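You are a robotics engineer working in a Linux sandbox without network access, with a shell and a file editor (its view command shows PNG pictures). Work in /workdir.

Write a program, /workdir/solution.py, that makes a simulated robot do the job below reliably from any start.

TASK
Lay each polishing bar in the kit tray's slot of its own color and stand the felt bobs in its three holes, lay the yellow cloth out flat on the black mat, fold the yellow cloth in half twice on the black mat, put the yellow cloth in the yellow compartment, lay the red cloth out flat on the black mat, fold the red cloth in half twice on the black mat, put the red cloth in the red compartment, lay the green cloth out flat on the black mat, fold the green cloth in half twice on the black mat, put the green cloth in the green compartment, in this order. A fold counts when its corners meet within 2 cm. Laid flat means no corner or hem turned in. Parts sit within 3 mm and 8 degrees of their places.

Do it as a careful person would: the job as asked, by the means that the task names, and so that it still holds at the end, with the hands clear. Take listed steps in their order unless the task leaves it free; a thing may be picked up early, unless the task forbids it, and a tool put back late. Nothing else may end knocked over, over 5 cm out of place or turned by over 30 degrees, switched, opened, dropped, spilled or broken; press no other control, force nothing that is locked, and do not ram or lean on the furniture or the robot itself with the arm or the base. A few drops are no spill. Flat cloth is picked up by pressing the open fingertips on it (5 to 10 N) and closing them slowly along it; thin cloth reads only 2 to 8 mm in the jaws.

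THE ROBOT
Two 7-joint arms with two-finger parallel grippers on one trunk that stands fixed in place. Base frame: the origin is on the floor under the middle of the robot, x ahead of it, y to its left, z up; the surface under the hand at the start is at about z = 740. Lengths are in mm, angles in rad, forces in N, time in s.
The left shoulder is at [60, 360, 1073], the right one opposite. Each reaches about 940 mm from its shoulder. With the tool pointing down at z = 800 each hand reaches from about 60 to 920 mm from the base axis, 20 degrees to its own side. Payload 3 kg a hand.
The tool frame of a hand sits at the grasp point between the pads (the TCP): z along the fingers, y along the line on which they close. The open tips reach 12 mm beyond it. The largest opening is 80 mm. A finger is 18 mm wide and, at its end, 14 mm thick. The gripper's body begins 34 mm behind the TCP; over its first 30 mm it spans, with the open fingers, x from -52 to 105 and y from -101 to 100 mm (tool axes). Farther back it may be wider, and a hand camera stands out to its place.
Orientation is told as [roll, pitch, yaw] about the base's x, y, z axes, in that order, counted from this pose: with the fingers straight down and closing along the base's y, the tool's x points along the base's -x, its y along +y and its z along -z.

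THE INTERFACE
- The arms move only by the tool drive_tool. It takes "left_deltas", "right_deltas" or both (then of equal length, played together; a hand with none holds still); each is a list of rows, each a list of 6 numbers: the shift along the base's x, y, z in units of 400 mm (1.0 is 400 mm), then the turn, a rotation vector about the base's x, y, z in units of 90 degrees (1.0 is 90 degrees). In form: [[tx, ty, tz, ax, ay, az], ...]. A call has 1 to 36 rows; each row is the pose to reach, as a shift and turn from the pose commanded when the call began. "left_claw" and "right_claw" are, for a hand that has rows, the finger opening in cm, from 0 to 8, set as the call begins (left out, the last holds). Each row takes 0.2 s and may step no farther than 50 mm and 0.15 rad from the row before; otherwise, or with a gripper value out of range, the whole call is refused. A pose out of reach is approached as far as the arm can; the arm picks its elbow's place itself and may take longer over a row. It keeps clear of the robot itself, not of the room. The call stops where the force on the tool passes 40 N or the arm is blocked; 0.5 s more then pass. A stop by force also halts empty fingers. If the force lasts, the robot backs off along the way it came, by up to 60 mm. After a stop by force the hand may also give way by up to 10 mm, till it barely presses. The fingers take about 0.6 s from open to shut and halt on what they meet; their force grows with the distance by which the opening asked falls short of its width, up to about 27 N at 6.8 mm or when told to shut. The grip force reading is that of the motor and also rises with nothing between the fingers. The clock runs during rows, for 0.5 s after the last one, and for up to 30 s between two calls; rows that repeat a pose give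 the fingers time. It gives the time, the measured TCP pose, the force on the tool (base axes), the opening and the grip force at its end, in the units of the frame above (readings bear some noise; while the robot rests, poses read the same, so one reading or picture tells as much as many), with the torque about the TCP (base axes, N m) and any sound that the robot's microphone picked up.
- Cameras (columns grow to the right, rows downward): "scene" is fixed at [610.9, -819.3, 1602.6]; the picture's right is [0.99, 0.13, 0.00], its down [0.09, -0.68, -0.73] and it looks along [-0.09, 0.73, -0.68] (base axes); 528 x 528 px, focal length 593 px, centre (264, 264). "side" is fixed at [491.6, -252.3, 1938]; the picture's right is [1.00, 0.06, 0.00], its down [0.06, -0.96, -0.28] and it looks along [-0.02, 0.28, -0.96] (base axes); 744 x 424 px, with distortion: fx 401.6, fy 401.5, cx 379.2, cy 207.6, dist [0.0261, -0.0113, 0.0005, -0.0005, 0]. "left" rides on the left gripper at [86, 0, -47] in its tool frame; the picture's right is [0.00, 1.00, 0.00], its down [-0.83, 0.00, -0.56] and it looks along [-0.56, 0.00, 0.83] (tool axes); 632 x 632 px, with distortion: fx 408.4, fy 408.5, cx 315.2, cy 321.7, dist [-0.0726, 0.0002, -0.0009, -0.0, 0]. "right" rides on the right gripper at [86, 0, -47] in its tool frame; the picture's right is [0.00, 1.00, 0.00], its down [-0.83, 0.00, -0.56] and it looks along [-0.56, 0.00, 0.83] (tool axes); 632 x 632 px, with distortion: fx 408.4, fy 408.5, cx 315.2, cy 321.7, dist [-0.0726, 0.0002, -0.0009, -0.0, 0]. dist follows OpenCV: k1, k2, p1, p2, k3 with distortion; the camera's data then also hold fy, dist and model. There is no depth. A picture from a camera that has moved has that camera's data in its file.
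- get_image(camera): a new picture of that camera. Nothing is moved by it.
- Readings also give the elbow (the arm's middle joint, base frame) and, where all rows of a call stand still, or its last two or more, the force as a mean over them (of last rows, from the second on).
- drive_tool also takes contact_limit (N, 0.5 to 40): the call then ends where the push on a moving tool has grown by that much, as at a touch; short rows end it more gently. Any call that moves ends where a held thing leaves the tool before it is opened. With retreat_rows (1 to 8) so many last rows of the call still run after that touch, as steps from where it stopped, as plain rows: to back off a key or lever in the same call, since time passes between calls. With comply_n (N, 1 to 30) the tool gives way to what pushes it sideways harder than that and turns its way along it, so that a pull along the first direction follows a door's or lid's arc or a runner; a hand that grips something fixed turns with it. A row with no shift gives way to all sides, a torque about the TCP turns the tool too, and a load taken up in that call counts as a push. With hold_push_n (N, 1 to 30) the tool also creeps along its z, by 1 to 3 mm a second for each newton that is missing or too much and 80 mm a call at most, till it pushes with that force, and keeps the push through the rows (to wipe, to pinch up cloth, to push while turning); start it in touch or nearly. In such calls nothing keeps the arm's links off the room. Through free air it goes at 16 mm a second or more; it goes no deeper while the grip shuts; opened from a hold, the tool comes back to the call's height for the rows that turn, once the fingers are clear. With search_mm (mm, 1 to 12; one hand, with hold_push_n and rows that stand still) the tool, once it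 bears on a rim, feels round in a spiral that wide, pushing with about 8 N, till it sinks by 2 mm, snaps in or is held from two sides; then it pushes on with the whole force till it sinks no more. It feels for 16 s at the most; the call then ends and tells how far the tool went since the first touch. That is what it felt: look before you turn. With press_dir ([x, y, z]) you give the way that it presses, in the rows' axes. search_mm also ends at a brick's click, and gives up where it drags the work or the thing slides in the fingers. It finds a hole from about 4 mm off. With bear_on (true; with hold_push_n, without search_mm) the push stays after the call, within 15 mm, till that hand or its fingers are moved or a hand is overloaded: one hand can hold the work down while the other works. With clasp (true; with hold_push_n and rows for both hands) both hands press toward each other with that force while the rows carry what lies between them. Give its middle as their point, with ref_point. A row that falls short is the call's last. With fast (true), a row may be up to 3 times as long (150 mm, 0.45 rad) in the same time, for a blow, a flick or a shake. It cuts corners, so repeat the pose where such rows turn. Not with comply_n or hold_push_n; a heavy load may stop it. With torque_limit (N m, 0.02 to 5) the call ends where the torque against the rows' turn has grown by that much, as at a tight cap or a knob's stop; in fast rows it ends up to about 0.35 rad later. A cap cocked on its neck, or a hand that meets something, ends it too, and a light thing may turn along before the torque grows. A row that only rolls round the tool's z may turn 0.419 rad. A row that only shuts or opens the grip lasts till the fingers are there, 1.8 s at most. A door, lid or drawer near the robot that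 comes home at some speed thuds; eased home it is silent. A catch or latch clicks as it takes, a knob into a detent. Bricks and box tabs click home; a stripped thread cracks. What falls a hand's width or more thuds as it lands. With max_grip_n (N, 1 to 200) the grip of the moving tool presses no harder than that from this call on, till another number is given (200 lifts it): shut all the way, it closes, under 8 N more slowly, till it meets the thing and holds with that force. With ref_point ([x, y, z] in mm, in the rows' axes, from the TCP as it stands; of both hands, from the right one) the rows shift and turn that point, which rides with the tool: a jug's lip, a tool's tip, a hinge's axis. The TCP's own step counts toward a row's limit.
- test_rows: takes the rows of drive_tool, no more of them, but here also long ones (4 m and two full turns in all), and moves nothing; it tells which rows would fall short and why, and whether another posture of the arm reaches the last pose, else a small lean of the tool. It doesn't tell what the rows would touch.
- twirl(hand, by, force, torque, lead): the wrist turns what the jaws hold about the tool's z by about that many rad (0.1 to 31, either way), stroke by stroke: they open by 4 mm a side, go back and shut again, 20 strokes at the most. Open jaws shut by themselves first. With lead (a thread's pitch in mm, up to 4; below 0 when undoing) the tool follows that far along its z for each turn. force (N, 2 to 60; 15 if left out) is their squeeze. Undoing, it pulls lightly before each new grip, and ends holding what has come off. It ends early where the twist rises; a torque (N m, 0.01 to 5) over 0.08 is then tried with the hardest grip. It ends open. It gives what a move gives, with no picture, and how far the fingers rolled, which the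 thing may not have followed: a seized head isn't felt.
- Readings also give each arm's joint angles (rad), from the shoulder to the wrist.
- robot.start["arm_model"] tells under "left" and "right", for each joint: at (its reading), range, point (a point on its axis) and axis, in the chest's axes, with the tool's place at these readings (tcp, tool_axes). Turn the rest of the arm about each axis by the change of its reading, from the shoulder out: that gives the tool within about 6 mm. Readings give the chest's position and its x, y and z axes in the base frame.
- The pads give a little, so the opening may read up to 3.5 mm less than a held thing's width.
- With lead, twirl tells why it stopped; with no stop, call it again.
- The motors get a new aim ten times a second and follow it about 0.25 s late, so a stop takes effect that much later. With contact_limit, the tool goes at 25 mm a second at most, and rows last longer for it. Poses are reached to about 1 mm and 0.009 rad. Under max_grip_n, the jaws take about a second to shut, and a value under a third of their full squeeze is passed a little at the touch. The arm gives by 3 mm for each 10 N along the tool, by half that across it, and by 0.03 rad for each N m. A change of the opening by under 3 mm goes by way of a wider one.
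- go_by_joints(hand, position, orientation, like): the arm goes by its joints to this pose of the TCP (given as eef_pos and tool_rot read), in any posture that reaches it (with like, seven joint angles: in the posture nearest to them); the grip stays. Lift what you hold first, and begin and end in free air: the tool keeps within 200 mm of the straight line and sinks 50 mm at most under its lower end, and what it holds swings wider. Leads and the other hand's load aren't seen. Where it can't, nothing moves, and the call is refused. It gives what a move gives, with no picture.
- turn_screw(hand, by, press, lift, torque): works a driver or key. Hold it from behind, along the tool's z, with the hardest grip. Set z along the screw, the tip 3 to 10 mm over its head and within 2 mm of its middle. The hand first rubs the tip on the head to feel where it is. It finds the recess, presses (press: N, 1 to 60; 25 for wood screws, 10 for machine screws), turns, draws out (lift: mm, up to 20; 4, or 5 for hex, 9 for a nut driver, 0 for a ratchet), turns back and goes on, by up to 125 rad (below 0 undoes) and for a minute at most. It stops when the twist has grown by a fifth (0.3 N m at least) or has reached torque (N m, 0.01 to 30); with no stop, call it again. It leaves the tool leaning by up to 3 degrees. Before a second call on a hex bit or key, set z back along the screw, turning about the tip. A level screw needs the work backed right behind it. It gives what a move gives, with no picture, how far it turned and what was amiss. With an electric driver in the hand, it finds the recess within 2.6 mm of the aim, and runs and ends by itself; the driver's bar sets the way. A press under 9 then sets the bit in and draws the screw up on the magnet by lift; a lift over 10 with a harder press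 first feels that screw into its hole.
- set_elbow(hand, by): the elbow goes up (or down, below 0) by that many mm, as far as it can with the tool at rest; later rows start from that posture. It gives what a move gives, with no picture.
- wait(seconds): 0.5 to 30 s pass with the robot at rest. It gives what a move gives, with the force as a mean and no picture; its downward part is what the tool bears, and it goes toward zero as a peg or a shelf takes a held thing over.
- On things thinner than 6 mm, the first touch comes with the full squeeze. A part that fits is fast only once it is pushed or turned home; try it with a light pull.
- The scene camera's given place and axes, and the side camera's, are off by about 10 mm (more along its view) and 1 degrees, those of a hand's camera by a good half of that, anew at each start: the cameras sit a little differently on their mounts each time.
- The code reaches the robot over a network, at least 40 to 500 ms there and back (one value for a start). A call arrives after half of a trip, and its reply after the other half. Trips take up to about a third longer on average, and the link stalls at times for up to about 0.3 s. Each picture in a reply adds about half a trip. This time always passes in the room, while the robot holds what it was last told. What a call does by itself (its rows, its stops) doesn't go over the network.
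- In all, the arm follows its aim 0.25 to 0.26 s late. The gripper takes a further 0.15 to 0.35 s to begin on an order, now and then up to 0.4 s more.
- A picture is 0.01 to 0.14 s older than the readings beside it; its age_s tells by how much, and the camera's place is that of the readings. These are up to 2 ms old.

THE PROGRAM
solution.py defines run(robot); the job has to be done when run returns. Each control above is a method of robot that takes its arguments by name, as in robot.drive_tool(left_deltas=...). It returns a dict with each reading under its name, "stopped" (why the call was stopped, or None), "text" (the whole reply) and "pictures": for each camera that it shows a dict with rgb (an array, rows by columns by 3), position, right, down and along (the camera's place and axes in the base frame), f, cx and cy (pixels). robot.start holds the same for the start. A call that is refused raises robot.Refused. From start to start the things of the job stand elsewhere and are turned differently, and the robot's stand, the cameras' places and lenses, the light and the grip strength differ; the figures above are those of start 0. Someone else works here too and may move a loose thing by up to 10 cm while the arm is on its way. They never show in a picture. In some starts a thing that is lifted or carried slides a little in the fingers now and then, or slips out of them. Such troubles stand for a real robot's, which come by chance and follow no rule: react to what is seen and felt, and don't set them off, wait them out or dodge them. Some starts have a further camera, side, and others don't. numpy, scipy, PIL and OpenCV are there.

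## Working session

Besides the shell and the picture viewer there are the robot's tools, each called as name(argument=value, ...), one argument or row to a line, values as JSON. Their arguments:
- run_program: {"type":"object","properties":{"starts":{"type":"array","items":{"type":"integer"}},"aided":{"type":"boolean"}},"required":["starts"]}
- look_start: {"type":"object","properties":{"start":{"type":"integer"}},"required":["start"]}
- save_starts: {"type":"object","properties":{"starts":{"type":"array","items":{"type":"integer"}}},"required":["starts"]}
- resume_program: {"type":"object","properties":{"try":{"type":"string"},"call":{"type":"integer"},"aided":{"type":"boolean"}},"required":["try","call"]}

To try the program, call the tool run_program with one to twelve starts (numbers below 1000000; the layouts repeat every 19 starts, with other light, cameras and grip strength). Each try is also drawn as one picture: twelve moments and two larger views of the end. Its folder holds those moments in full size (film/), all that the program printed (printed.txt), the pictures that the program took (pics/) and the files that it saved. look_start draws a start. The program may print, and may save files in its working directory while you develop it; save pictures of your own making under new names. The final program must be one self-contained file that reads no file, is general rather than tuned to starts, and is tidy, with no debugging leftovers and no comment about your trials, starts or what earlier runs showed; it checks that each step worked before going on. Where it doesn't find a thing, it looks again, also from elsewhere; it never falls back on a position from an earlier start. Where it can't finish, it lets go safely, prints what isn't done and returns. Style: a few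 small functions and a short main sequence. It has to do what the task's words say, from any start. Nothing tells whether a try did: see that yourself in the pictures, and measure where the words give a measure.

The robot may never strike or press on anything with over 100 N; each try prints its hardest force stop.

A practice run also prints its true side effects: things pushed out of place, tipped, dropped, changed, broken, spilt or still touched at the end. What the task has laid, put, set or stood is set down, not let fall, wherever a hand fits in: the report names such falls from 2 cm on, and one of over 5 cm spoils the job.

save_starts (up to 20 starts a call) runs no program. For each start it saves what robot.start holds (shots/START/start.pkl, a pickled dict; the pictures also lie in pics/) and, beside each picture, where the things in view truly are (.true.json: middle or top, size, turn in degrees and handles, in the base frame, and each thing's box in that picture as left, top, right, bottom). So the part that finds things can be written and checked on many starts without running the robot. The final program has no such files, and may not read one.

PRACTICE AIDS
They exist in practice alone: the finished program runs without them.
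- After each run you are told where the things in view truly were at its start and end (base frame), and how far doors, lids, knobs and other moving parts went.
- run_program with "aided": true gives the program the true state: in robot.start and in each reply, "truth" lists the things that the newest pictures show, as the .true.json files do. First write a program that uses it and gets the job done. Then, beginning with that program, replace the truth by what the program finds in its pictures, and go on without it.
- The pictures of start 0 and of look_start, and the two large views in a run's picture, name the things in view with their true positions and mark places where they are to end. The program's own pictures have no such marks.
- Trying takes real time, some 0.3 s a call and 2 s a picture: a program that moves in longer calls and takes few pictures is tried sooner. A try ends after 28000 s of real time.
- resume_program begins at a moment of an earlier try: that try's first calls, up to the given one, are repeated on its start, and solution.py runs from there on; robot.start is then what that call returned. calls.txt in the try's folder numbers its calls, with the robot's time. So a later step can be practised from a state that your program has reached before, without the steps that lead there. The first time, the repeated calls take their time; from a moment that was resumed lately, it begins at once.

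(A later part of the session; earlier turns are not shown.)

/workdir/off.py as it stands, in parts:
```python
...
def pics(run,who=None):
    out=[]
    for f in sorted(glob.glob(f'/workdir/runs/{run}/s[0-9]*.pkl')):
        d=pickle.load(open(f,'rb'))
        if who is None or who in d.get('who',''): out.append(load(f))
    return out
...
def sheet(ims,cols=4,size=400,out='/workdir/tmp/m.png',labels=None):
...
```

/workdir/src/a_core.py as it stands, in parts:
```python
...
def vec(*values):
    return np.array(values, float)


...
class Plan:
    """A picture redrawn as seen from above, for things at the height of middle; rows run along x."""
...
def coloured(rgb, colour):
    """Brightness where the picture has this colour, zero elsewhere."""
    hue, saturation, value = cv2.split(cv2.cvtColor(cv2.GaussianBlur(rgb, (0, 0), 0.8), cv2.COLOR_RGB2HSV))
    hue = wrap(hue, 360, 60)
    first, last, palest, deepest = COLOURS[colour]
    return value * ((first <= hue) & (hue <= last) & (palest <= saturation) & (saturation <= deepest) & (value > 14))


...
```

View /workdir/tmp/m.png

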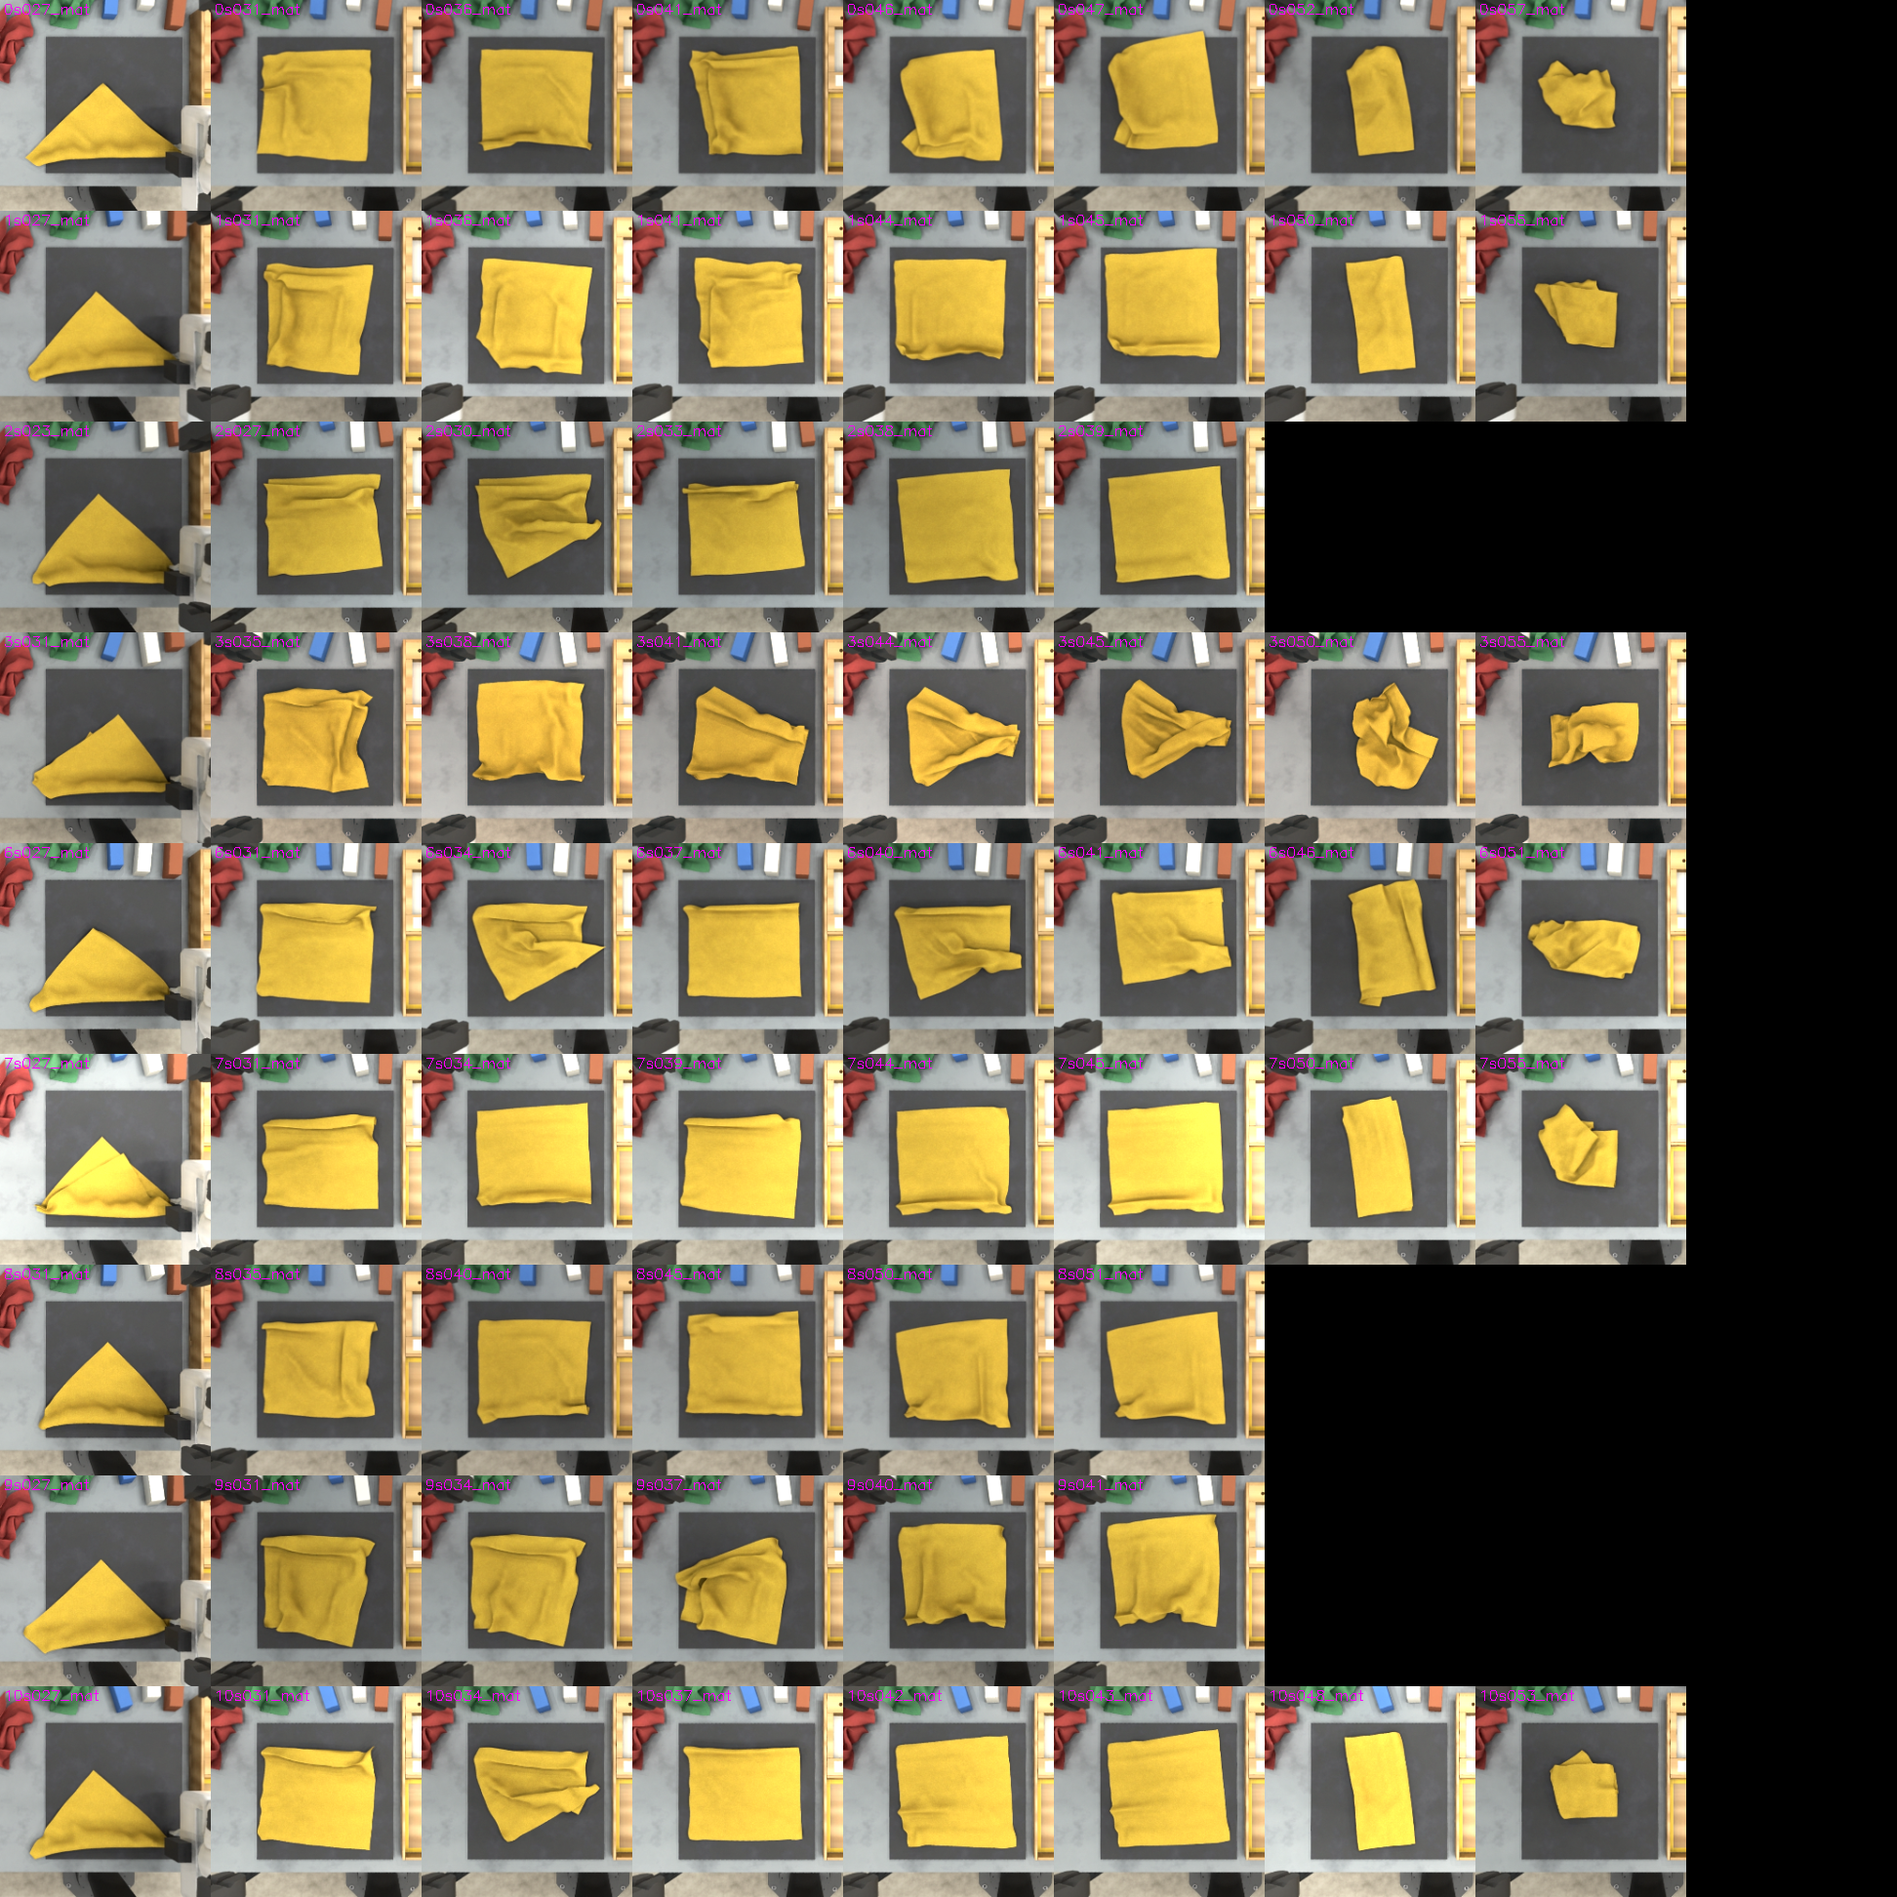

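```bash
cd /workdir && cat > tmp/q1.py <<'E'
from off import *
ims=[];lab=[]
for s,k in ((10,47),(7,50),(1,50),(0,52)):
    P=[p for p in pics('014_start%d'%s) if p.d['who'].endswith('view_mat')]
    p=min(P,key=lambda p:abs(int(p.path[-7:-4])-k))
    pl=Plan(p,vec(480,130,745),150,0.6); g=pl.rgb.sum(2); m=coloured(pl.rgb,'yellow')>0
    med=np.median(g[m]); im=np.clip((cv2.GaussianBlur(g,(0,0),1)/med-.8)*750,0,255)*m
    ims.append(np.dstack([im]*3).astype(np.uint8)[::-1,::-1].copy()); lab.append('%d %s'%(s,p.path[-7:-4]))
sheet(ims,4,480,labels=lab)
E
./py tmp/q1.py; for s in 10 7 1 0; do grep -E "FRAME|PINCH fold" runs/014_start$s/log.txt; done; sed -n '/PINCH fold1/,$p' runs/014_start10/log.txt | cut -c1-200 | head -50
```

```text
FRAME [479.3,130.8,745.4] 0.11 232.27 243.06
PINCH fold1 style 1 try 0 open 30 [('l', 0.0), ('r', 0.2)]
PINCH fold1 style 2 try 1 open 36 [('l', 2.0), ('r', 0.3)]
PINCH fold1 style 0 try 2 open 42 [('r', 2.0)]
FRAME [481.2,125.4,745.4] 0.13 243.12 122.05
PINCH fold2 style 1 try 0 open 36 [('l', 2.2), ('r', 1.9)]
FRAME [487.4,139.8,745.4] 0.04 128.28 136.43
FRAME [481.7,134.9,745.7] 0.02 222.22 242.64
PINCH fold1 style 1 try 0 open 30 [('l', 0.0), ('r', 0.1)]
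PINCH fold1 style 2 try 1 open 36 [('l', 0.0), ('r', 0.0)]
PINCH fold1 style 0 try 2 open 42 [('l', 2.1), ('r', 2.0)]
FRAME [484.6,129.0,745.7] 0.16 245.09 120.58
PINCH fold2 style 1 try 0 open 36 [('l', 1.7), ('r', 2.2)]
FRAME [497.0,151.4,745.7] -0.07 142.40 159.37
FRAME [506.0,141.8,744.7] 0.04 224.51 240.44
PINCH fold1 style 1 try 0 open 30 [('l', 0.0), ('r', 0.1)]
PINCH fold1 style 2 try 1 open 36 [('l', 2.1), ('r', 0.0)]
PINCH fold1 style 0 try 2 open 42 [('r', 2.1)]
FRAME [481.8,123.5,744.7] 0.13 240.37 119.93
PINCH fold2 style 1 try 0 open 36 [('l', 0.0), ('r', 2.2)]
PINCH fold2 style 2 try 1 open 42 [('l', 1.9)]
FRAME [486.4,145.9,744.7] -0.04 129.68 147.89
FRAME [505.2,138.3,745.3] 0.14 235.09 207.56
PINCH fold1 style 0 try 0 open 30 [('l', 2.6), ('r', 0.0)]
PINCH fold1 style 1 try 1 open 36 [('r', 2.3)]
FRAME [489.0,127.4,745.3] 0.14 226.58 120.97
PINCH fold2 style 0 try 0 open 36 [('l', 7.2), ('r', 7.1)]
FRAME [495.8,153.7,745.3] -0.14 120.28 157.30
PINCH fold1 style 1 try 0 open 30 [('l', 0.0), ('r', 0.2)]
t352 fold1/pinch n1 l[468.5,237.7,767.8] F[0,1,-1] w0.0 g14 r[493.5,24.7,766.5] F[0,0,0] w0.2 g14 
t353 fold1/pinch/touch n4 l[468.7,239.8,766.5] F[0,-1,0] w35.8 g0 r[491.7,24.2,767.9] F[-1,0,0] w35.8 g0 
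t354 fold1/pinch/touch n3 l[467.9,236.5,760.5] F[1,0,0] w35.8 g0 r[491.7,24.5,759.5] F[0,0,0] w35.8 g0 
t355 fold1/pinch/touch n3 l[468.9,237.1,757.8] F[0,0,1] w35.8 g0 r[491.6,24.5,757.1] F[0,-1,-1] w35.8 g0 
t356 fold1/pinch/close n3 l[468.4,237.0,756.9] F[0,0,1] w35.8 g0 T[4,-2] r[491.7,24.6,756.6] F[-3,-2,7] w35.6 g0 T[1,3] 
t357 fold1/pinch/close n1 l[468.3,236.9,756.8] F[0,0,0] w35.1 g0 T[2,0] r[491.5,24.7,756.8] F[0,0,1] w32.7 g0 T[2,1] stopped in row 1 (left hand): the force on the tool passed its limit at 40 N (the r
t360 fold1/pinch/close n1 l[468.8,237.4,756.7] F[0,0,3] w2.0 g34 r[491.7,24.7,757.0] F[1,0,-1] w0.3 g0 
PINCH fold1 style 2 try 1 open 36 [('l', 2.0), ('r', 0.3)]
t361 fold1/pinch n1 r[491.4,24.3,768.1] F[0,1,0] w0.3 g0 
t362 fold1/pinch/touch n4 r[492.8,23.1,769.1] F[0,0,0] w42.4 g0 
t363 fold1/pinch/touch n3 r[491.7,24.9,759.0] F[0,0,1] w42.4 g0 
t364 fold1/pinch/touch n2 r[491.5,23.9,757.3] F[0,0,1] w42.4 g0 
t365 fold1/pinch/close n3 r[491.5,24.1,756.4] F[-3,-2,8] w42.2 g0 T[4,1] 
t368 fold1/pinch/close n1 r[491.8,24.6,756.4] F[-1,-1,5] w2.0 g34 T[-1,-3] 
PINCH fold1 style 0 try 2 open 42 [('r', 2.0)]
t369 fold1/pinch n3 l[468.2,236.8,790.7] F[0,0,0] w2.0 g34 r[491.7,23.4,789.8] F[1,0,0] w2.0 g34 
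  pic 44 left fold1/pinch
  pic 45 right fold1/pinch
t373 fold1/lay n19 l[597.2,56.0,923.9] F[0,0,0] w1.9 g34 r[384.6,30.0,922.5] F[0,0,-1] w2.0 g34 
  pic 46 left fold1/lay
  pic 47 right fold1/lay
t377 fold1/lay n15 l[582.6,185.1,762.8] F[1,1,2] w2.4 g34 r[368.0,158.7,761.1] F[0,0,0] w2.0 g34 
t379 fold1/let_go n1 l[582.5,185.2,761.3] F[0,0,0] w39.9 g0 r[368.0,158.6,761.1] F[1,0,0] w39.9 g0 
t380 fold1/let_go n6 l[578.6,212.9,850.2] F[-1,0,-1] w39.9 g0 r[364.3,187.0,850.6] F[1,0,0] w39.9 g0 
t384 top_view/take_over n13 l[428.9,431.3,1060.6] F[0,0,0] w39.9 g0 
t387 top_view/view_mat/travel n13 r[480.2,80.3,1057.2] F[0,0,1] w80.2 g0 
  pic 48 right top_view/view_mat
CLOTH area 0.48 [480.8,126.6,745.4] 246.91 125.69 0.13 [10, 24, 133, 147]
FRAME [481.2,125.4,745.4] 0.13 243.12 122.05
t390 fold2/pinch/touch n10 l[475.1,175.7,771.1] F[1,1,0] w35.9 g0 r[486.1,75.9,765.9] F[1,0,0] w35.8 g0 
t392 fold2/pinch/touch n4 l[476.3,174.4,758.7] F[0,0,-1] w35.9 g0 r[488.5,76.8,761.3] F[0,0,1] w35.8 g0 
t393 fold2/pinch/touch n3 l[474.3,175.7,757.8] F[0,-2,2] w35.9 g0 r[488.1,75.4,758.4] F[0,0,1] w35.7 g0 
t394 fold2/pinch/close n3 l[474.3,175.7,757.7] F[0,0,3] w35.9 g0 T[1,4] r[488.3,75.7,758.2] F[-1,0,5] w35.7 g0 T[-7,1] 
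t396 fold2/pinch/close n1 l[474.2,177.2,757.9] F[0,0,0] w29.9 g0 T[0,-1] r[488.4,75.5,758.6] F[0,0,-1] w25.7 g0 T[0,-3] stopped in row 1 (left hand): the force on the tool passed its limit at 40 N (th
t398 fold2/pinch/close n1 l[474.2,176.6,757.6] F[-3,2,13] w17.7 g0 T[3,7] r[489.1,76.0,758.2] F[-2,-2,6] w17.3 g0 T[-5,4] 
t400 fold2/pinch/close n1 l[474.2,176.4,757.7] F[-1,0,4] w8.2 g3 T[2,3] r[489.7,76.0,758.3] F[0,0,6] w7.7 g1 T[-3,3] 
t401 fold2/pinch/close n1 l[473.7,176.4,758.0] F[0,-1,1] w2.2 g21 T[-1,-2] r[489.5,76.0,758.3] F[-1,1,6] w1.9 g23 T[-1,3] 
PINCH fold2 style 1 try 0 open 36 [('l', 2.2), ('r', 1.9)]
t402 fold2/pinch n3 l[473.7,176.4,790.9] F[0,0,1] w2.2 g21 r[487.4,76.1,790.5] F[0,0,0] w1.9 g23 
  pic 49 left fold2/pinch
  pic 50 right fold2/pinch
t405 fold2/lay n11 l[568.1,180.6,922.5] F[1,0,0] w2.2 g21 r[566.9,79.9,921.8] F[0,0,0] w1.9 g23 
  pic 51 left fold2/lay
  pic 52 right fold2/lay
t409 fold2/lay n15 l[435.6,179.9,761.1] F[0,0,0] w2.3 g21 r[437.5,79.2,760.8] F[0,0,0] w1.9 g23 
t410 fold2/let_go n1 l[435.6,179.9,761.4] F[0,1,0] w40.0 g0 r[437.6,79.1,760.9] F[0,0,0] w39.8 g0 
t412 fold2/let_go n6 l[406.7,180.8,848.4] F[1,0,-1] w40.1 g0 r[410.6,77.7,850.8] F[0,1,-2] w39.8 g0 
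t416 top_view/take_over n9 l[430.9,429.1,1061.9] F[0,0,0] w40.1 g0 
t418 top_view/view_mat/travel n6 r[480.2,81.0,1055.2] F[0,0,-1] w79.9 g0 
```

View /workdir/tmp/m.png

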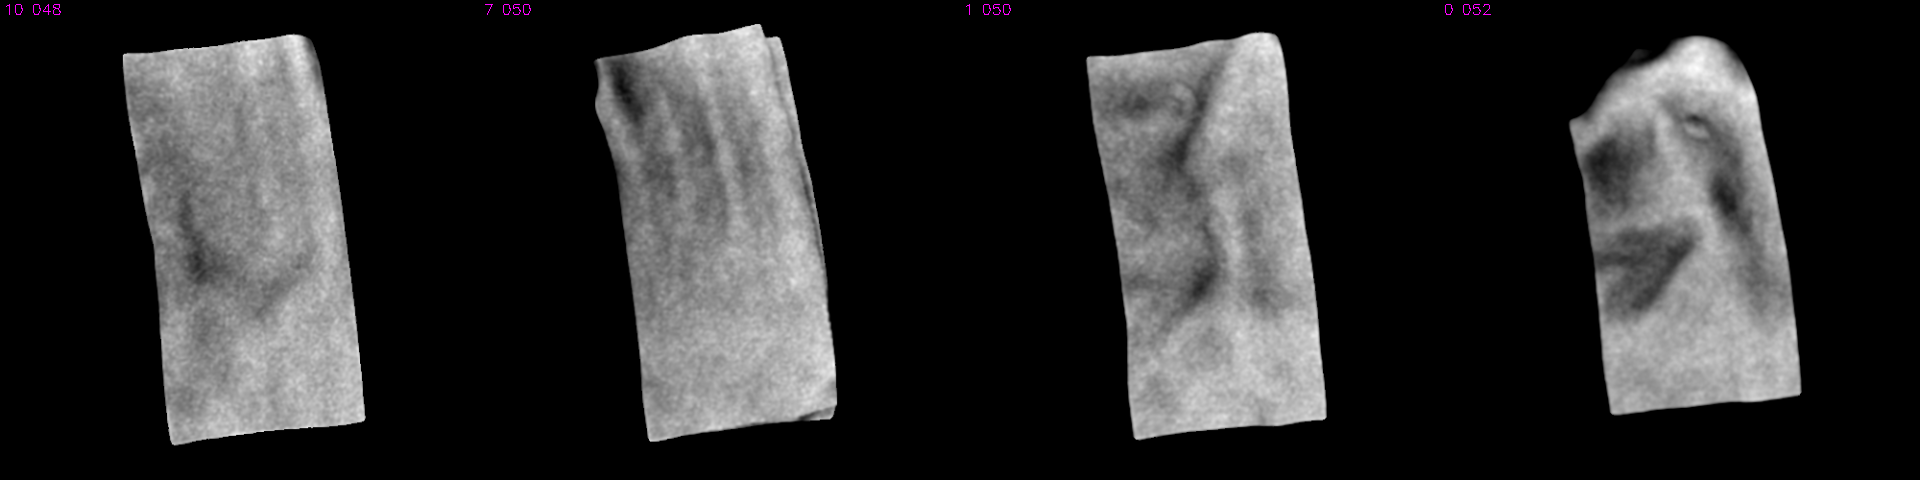

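```bash
cd /workdir && cat exp/e7.py | head -40; grep -n "n[0-9]* l" runs/015_start1/log.txt | cut -c1-110 | sed -n '20,75p'
```

```text
def run(robot):
    robot=Spy(robot); rig=Rig(robot); w=which(robot); log('layout',w)
    rig.move({h:[(at(rig.tcp(h),1060),None),rest_pose(h)] for h in HANDS},jaws=80)
    h='left'
    for x in (400,540):
        for name,ax,elbow in (('up',outward(h),0),('lean',outward(h,0,-.2),0),('roll',spin(vec(0,.15,0))@outward(h),0),('yaw0',tool(0),0),('elbow',outward(h),-150)):
            rig.go(h,vec(x,235,800),ax,jaws=(4,46)[w%2],rest=1)
            if elbow: rig.state=robot.set_elbow(hand=h,by=elbow)
            rig.go(h,vec(x,235,762+(5 if name=='roll' and w%2 else 0)),ax,step=10,rest=1)
            out=[]
            for force in (2,4,7):
                for d,step in ((0,1),(40,3),(-40,3),(40,10),(-40,10)):
                    rig.stay([h],4,hold_push_n=force)
                    a=rig.state['stopped']
                    b=rig.follow({h:[(rig.tcp(h)+vec(d,0,0),None)]},step=step,hold_push_n=force) if d else rig.stay([h],6,hold_push_n=force)
                    out.append('%s%s%.0f'%('A' if a else '','B' if b else '',rig.state[h+'_wrist_force'][2]))
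                out.append('|')
            log('RES',x,name,*out)
            rig.go(h,at(rig.tcp(h),800))
            if elbow: rig.state=robot.set_elbow(hand=h,by=-elbow)
21:t38  n4 l[390.6,234.7,755.3] F[-1,1,4] w46.1 g0 T[-5,-3] 
22:t39  n4 l[405.6,234.4,755.6] F[0,0,0] w46.1 g0 T[3,1] stopped in row 3 (left hand): the force on the tool p
23:t40  n4 l[406.1,234.2,755.5] F[0,0,5] w45.7 g0 T[-2,-3] 
24:t42  n4 l[395.6,234.4,755.6] F[-1,-1,0] w45.7 g0 T[-1,-2] stopped in row 3 (left hand): the force on the to
25:t43  n4 l[396.0,234.3,755.5] F[-2,2,5] w45.7 g0 T[0,-6] 
26:t45  n6 l[396.0,234.3,755.5] F[-1,1,6] w45.7 g0 T[-3,0] 
27:t47  n4 l[396.0,234.3,755.5] F[-1,1,6] w45.7 g0 T[1,-6] 
28:t49  n14 l[414.1,234.6,755.4] F[1,0,0] w46.1 g0 T[-2,-1] stopped in row 8 (left hand): the force on the too
29:t50  n4 l[414.3,234.5,755.3] F[-1,2,6] w46.1 g1 T[-2,-6] 
30:t52  n14 l[410.6,233.8,755.3] F[-1,0,0] w46.1 g0 T[-3,-1] stopped in row 3 (left hand): the force on the to
31:t53  n4 l[411.1,233.7,755.2] F[-2,1,7] w46.1 g0 T[0,-2] 
32:t54  n4 l[415.4,233.7,755.3] F[0,0,1] w45.9 g0 T[-3,-3] stopped in row 2 (left hand): the force on the tool
33:t56  n4 l[415.4,233.7,755.3] F[-1,0,5] w45.9 g1 T[2,-4] 
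34:t57  n4 l[412.2,233.8,755.5] F[1,0,0] w45.9 g0 T[-1,-2] stopped in row 2 (left hand): the force on the tool
36:t58  n1 l[412.3,232.9,800.2] F[0,1,0] w45.9 g0 
37:t59  n3 l[400.6,234.9,799.7] F[0,0,0] w45.9 g0 
38:t60  n5 l[400.6,235.9,761.0] F[0,0,1] w45.9 g0 
39:t62  n4 l[400.5,235.3,758.8] F[0,0,0] w45.9 g0 T[1,2] 
40:t64  n6 l[400.6,234.7,756.9] F[-1,1,2] w45.9 g0 T[-5,5] 
41:t65  n4 l[400.5,234.5,756.9] F[-1,0,4] w45.9 g0 T[-1,4] 
42:t67  n14 l[408.8,234.9,757.0] F[1,0,0] w45.9 g0 T[-2,3] stopped in row 5 (left hand): the force on the tool
43:t68  n4 l[408.9,235.0,757.0] F[-2,1,3] w45.9 g0 T[-3,3] 
44:t72  n14 l[369.0,234.4,757.0] F[1,-1,3] w46.4 g1 T[-9,2] 
45:t73  n4 l[368.7,234.6,757.0] F[-1,1,1] w45.9 g0 T[-6,7] 
46:t74  n4 l[375.8,234.5,756.9] F[0,0,0] w45.9 g0 T[-5,4] stopped in row 3 (left hand): the force on the tool 
47:t76  n4 l[375.8,234.6,756.9] F[-1,-1,3] w46.0 g0 T[-9,3] 
48:t77  n4 l[336.4,234.7,756.9] F[2,0,3] w46.4 g0 T[-11,3] 
49:t79  n4 l[336.4,234.7,756.9] F[2,2,3] w46.5 g1 T[-10,3] 
50:t81  n6 l[336.4,234.7,756.9] F[1,0,4] w46.2 g0 T[-9,0] 
51:t82  n4 l[336.4,234.7,756.9] F[1,-2,3] w46.2 g0 T[-13,2] 
52:t85  n14 l[360.8,235.1,756.9] F[0,0,2] w45.9 g0 T[-5,-2] stopped in row 11 (left hand): the force on the to
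53:t86  n4 l[360.9,234.9,756.8] F[-2,1,4] w45.9 g0 T[-3,0] 
54:t90  n14 l[321.9,234.5,756.6] F[4,0,6] w46.4 g2 T[-13,6] 
55:t92  n4 l[321.7,234.5,756.7] F[4,-1,4] w46.4 g2 T[-14,0] 
56:t93  n4 l[353.3,235.1,757.0] F[0,-1,0] w46.2 g0 T[1,1] stopped in row 4 (left hand): the force on the tool 
57:t95  n4 l[353.4,235.1,756.8] F[1,-1,4] w45.8 g0 T[-5,3] 
58:t96  n4 l[314.8,234.7,756.7] F[4,0,7] w46.5 g2 T[-20,6] 
59:t98  n4 l[314.7,234.7,756.6] F[5,-1,9] w46.9 g2 T[-28,1] 
60:t100  n6 l[314.7,234.7,756.7] F[3,0,7] w46.5 g1 T[-19,4] 
61:t101  n4 l[314.7,234.7,756.7] F[3,0,6] w46.6 g2 T[-22,6] 
62:t104  n14 l[341.2,235.4,756.6] F[0,1,3] w45.8 g0 T[-2,2] stopped in row 12 (left hand): the force on the to
63:t106  n4 l[341.2,235.4,756.4] F[-3,0,7] w45.7 g0 T[-11,2] 
64:t109  n14 l[304.4,234.8,756.3] F[6,-1,10] w47.1 g2 T[-28,4] 
65:t110  n4 l[303.6,234.5,756.4] F[4,0,7] w46.6 g2 T[-24,5] 
66:t112  n4 l[311.4,235.4,756.4] F[0,0,0] w46.1 g0 T[-1,-1] stopped in row 3 (left hand): the force on the too
67:t113  n4 l[311.9,235.3,756.2] F[0,-1,6] w44.1 g0 T[-13,3] 
68:t115  n4 l[271.3,234.5,753.4] F[1,2,3] w44.1 g0 T[-15,5] 
70:t116  n2 l[270.9,233.0,798.5] F[1,0,1] w43.8 g0 
71:t118  n4 l[369.7,236.6,799.0] F[0,0,0] w45.9 g0  left hand out of reach, approached as far as the arm can: 
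72:t119  n6 l[374.9,235.4,791.1] F[1,0,0] w45.9 g0  left hand out of reach, approached as far as the arm can: 
73:t121  n4 l[374.8,235.2,789.0] F[0,0,-1] w45.9 g0 T[-2,3] 
74:t122  n6 l[374.5,234.0,784.4] F[0,0,1] w45.9 g0 T[3,-1] 
75:t124  n4 l[374.5,234.3,782.0] F[0,0,0] w45.9 g0 T[0,2] 
76:t126  n14 l[392.4,234.5,777.3] F[0,0,0] w45.9 g0 T[1,-3]  left hand out of reach, approached as far as the 
77:t128  n4 l[391.1,234.7,774.0] F[0,-1,-1] w45.9 g0 T[-1,1] 
78:t131  n14 l[350.2,234.1,765.8] F[1,0,0] w45.9 g0 T[0,3] 
```

```bash
cd /workdir && grep RES runs/015_start*/log.txt | cut -c1-160; grep -n "n[0-9]* l" runs/015_start1/log.txt | cut -c1-260 | sed -n '69,71p;80,100p' | cut -c1-250 | awk 'NR<4{print;next}{print substr($0,1,70)}'
```

```text
runs/015_start0/log.txt:RES 400 up -0 B0 4 B0 B0 | 3 B-1 1 AB-0 B1 | 7 B2 B0 B0 -1 |
runs/015_start0/log.txt:RES 400 lean 0 B-1 -0 B-0 0 | 4 B1 B0 B1 0 | -1 B1 1 4 4 |
runs/015_start1/log.txt:RES 400 up 3 B-0 B-1 B0 B1 | 6 B1 2 B0 B0 | 6 B0 B0 B1 B-0 |
runs/015_start1/log.txt:RES 400 lean 2 B0 3 B-0 3 | 4 B2 6 B-0 7 | 7 B3 10 B-0 3 |
runs/015_start1/log.txt:RES 400 roll 1 -0 0 -0 1 | 7 4 0 10 0 | 6 7 7 11 4 |
runs/015_start1/log.txt:RES 400 yaw0 2 3 -0 3 B-1 | 3 5 4 3 B1 | 9 9 B1 8 B2 |
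runs/015_start1/log.txt:RES 400 elbow -0 4 3 5 1 | 7 4 4 B1 B0 | 6 7 B1 B1 B0 |
runs/015_start1/log.txt:RES 540 up 1 -1 -0 -0 2 | 2 3 5 5 3 | 7 8 9 8 10 |
runs/015_start1/log.txt:RES 540 lean 0 0 0 -0 3 | 6 4 4 5 7 | 6 5 9 8 9 |
runs/015_start1/log.txt:RES 540 roll -1 1 0 -1 -1 | 6 5 3 5 4 | 8 9 7 9 7 |
runs/015_start1/log.txt:RES 540 yaw0 0 0 0 2 B-1 | 6 6 5 5 B0 | 6 8 B0 8 B1 |
runs/015_start1/log.txt:RES 540 elbow -0 2 3 4 4 | 4 5 4 6 4 | 9 6 8 5 8 |
72:t119  n6 l[374.9,235.4,791.1] F[1,0,0] w45.9 g0  left hand out of reach, approached as far as the arm can: row 2 (row 2: joint 6, 7 at its end (1 is at the shoulder); short by 7.0 mm and 0.017 rad)
73:t121  n4 l[374.8,235.2,789.0] F[0,0,-1] w45.9 g0 T[-2,3] 
74:t122  n6 l[374.5,234.0,784.4] F[0,0,1] w45.9 g0 T[3,-1] 
83:t139  n4 l[349.4,233.5,759.5] F[-1,0,3] w45.9 g0 T[-10,1] 
84:t140  n6 l[349.4,233.5,759.3] F[-1,0,7] w45.9 g0 T[-19,5] 
85:t142  n4 l[349.4,233.5,759.4] F[-1,0,3] w45.9 g0 T[-11,4] 
86:t146  n14 l[388.9,233.5,759.5] F[-4,-1,4] w45.3 g0 T[-6,1] 
87:t147  n4 l[388.9,233.5,759.5] F[-2,-1,4] w45.2 g0 T[-12,2] 
88:t150  n14 l[349.2,234.2,759.7] F[0,0,0] w45.9 g0 T[-1,1] 
89:t152  n4 l[349.4,234.2,759.6] F[-1,0,2] w45.9 g0 T[-8,2] 
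90:t153  n4 l[386.9,233.3,759.2] F[-9,-2,10] w44.1 g0 T[-18,8] 
91:t155  n4 l[389.4,233.7,759.4] F[-1,-2,4] w45.6 g0 T[-16,5] 
92:t156  n4 l[349.7,234.1,759.5] F[0,1,0] w45.9 g0 T[0,4] 
93:t158  n4 l[349.7,233.6,759.2] F[-1,0,4] w45.6 g0 T[-20,2] 
94:t160  n6 l[349.7,233.7,759.2] F[-1,0,6] w45.6 g0 T[-20,4] 
95:t161  n4 l[349.8,233.6,759.2] F[-2,0,6] w45.6 g0 T[-22,5] 
96:t165  n14 l[388.4,233.6,759.4] F[-4,-1,7] w45.4 g0 T[-18,2] 
97:t166  n4 l[388.6,233.5,759.5] F[-5,0,7] w45.1 g0 T[-15,3] 
98:t170  n14 l[351.1,234.0,759.2] F[4,1,7] w46.5 g2 T[-47,12] 
99:t171  n4 l[350.6,234.0,759.3] F[3,1,6] w46.5 g1 T[-34,5] 
100:t173  n4 l[386.7,233.2,759.3] F[-8,-1,11] w44.7 g0 T[-27,4] 
101:t174  n4 l[386.7,233.3,759.4] F[-8,-1,9] w44.7 g0 T[-20,5] 
102:t176  n4 l[350.3,233.9,759.3] F[2,0,4] w46.4 g1 T[-16,4] 
104:t177  n1 l[349.8,232.5,799.8] F[0,0,1] w45.6 g0 
```

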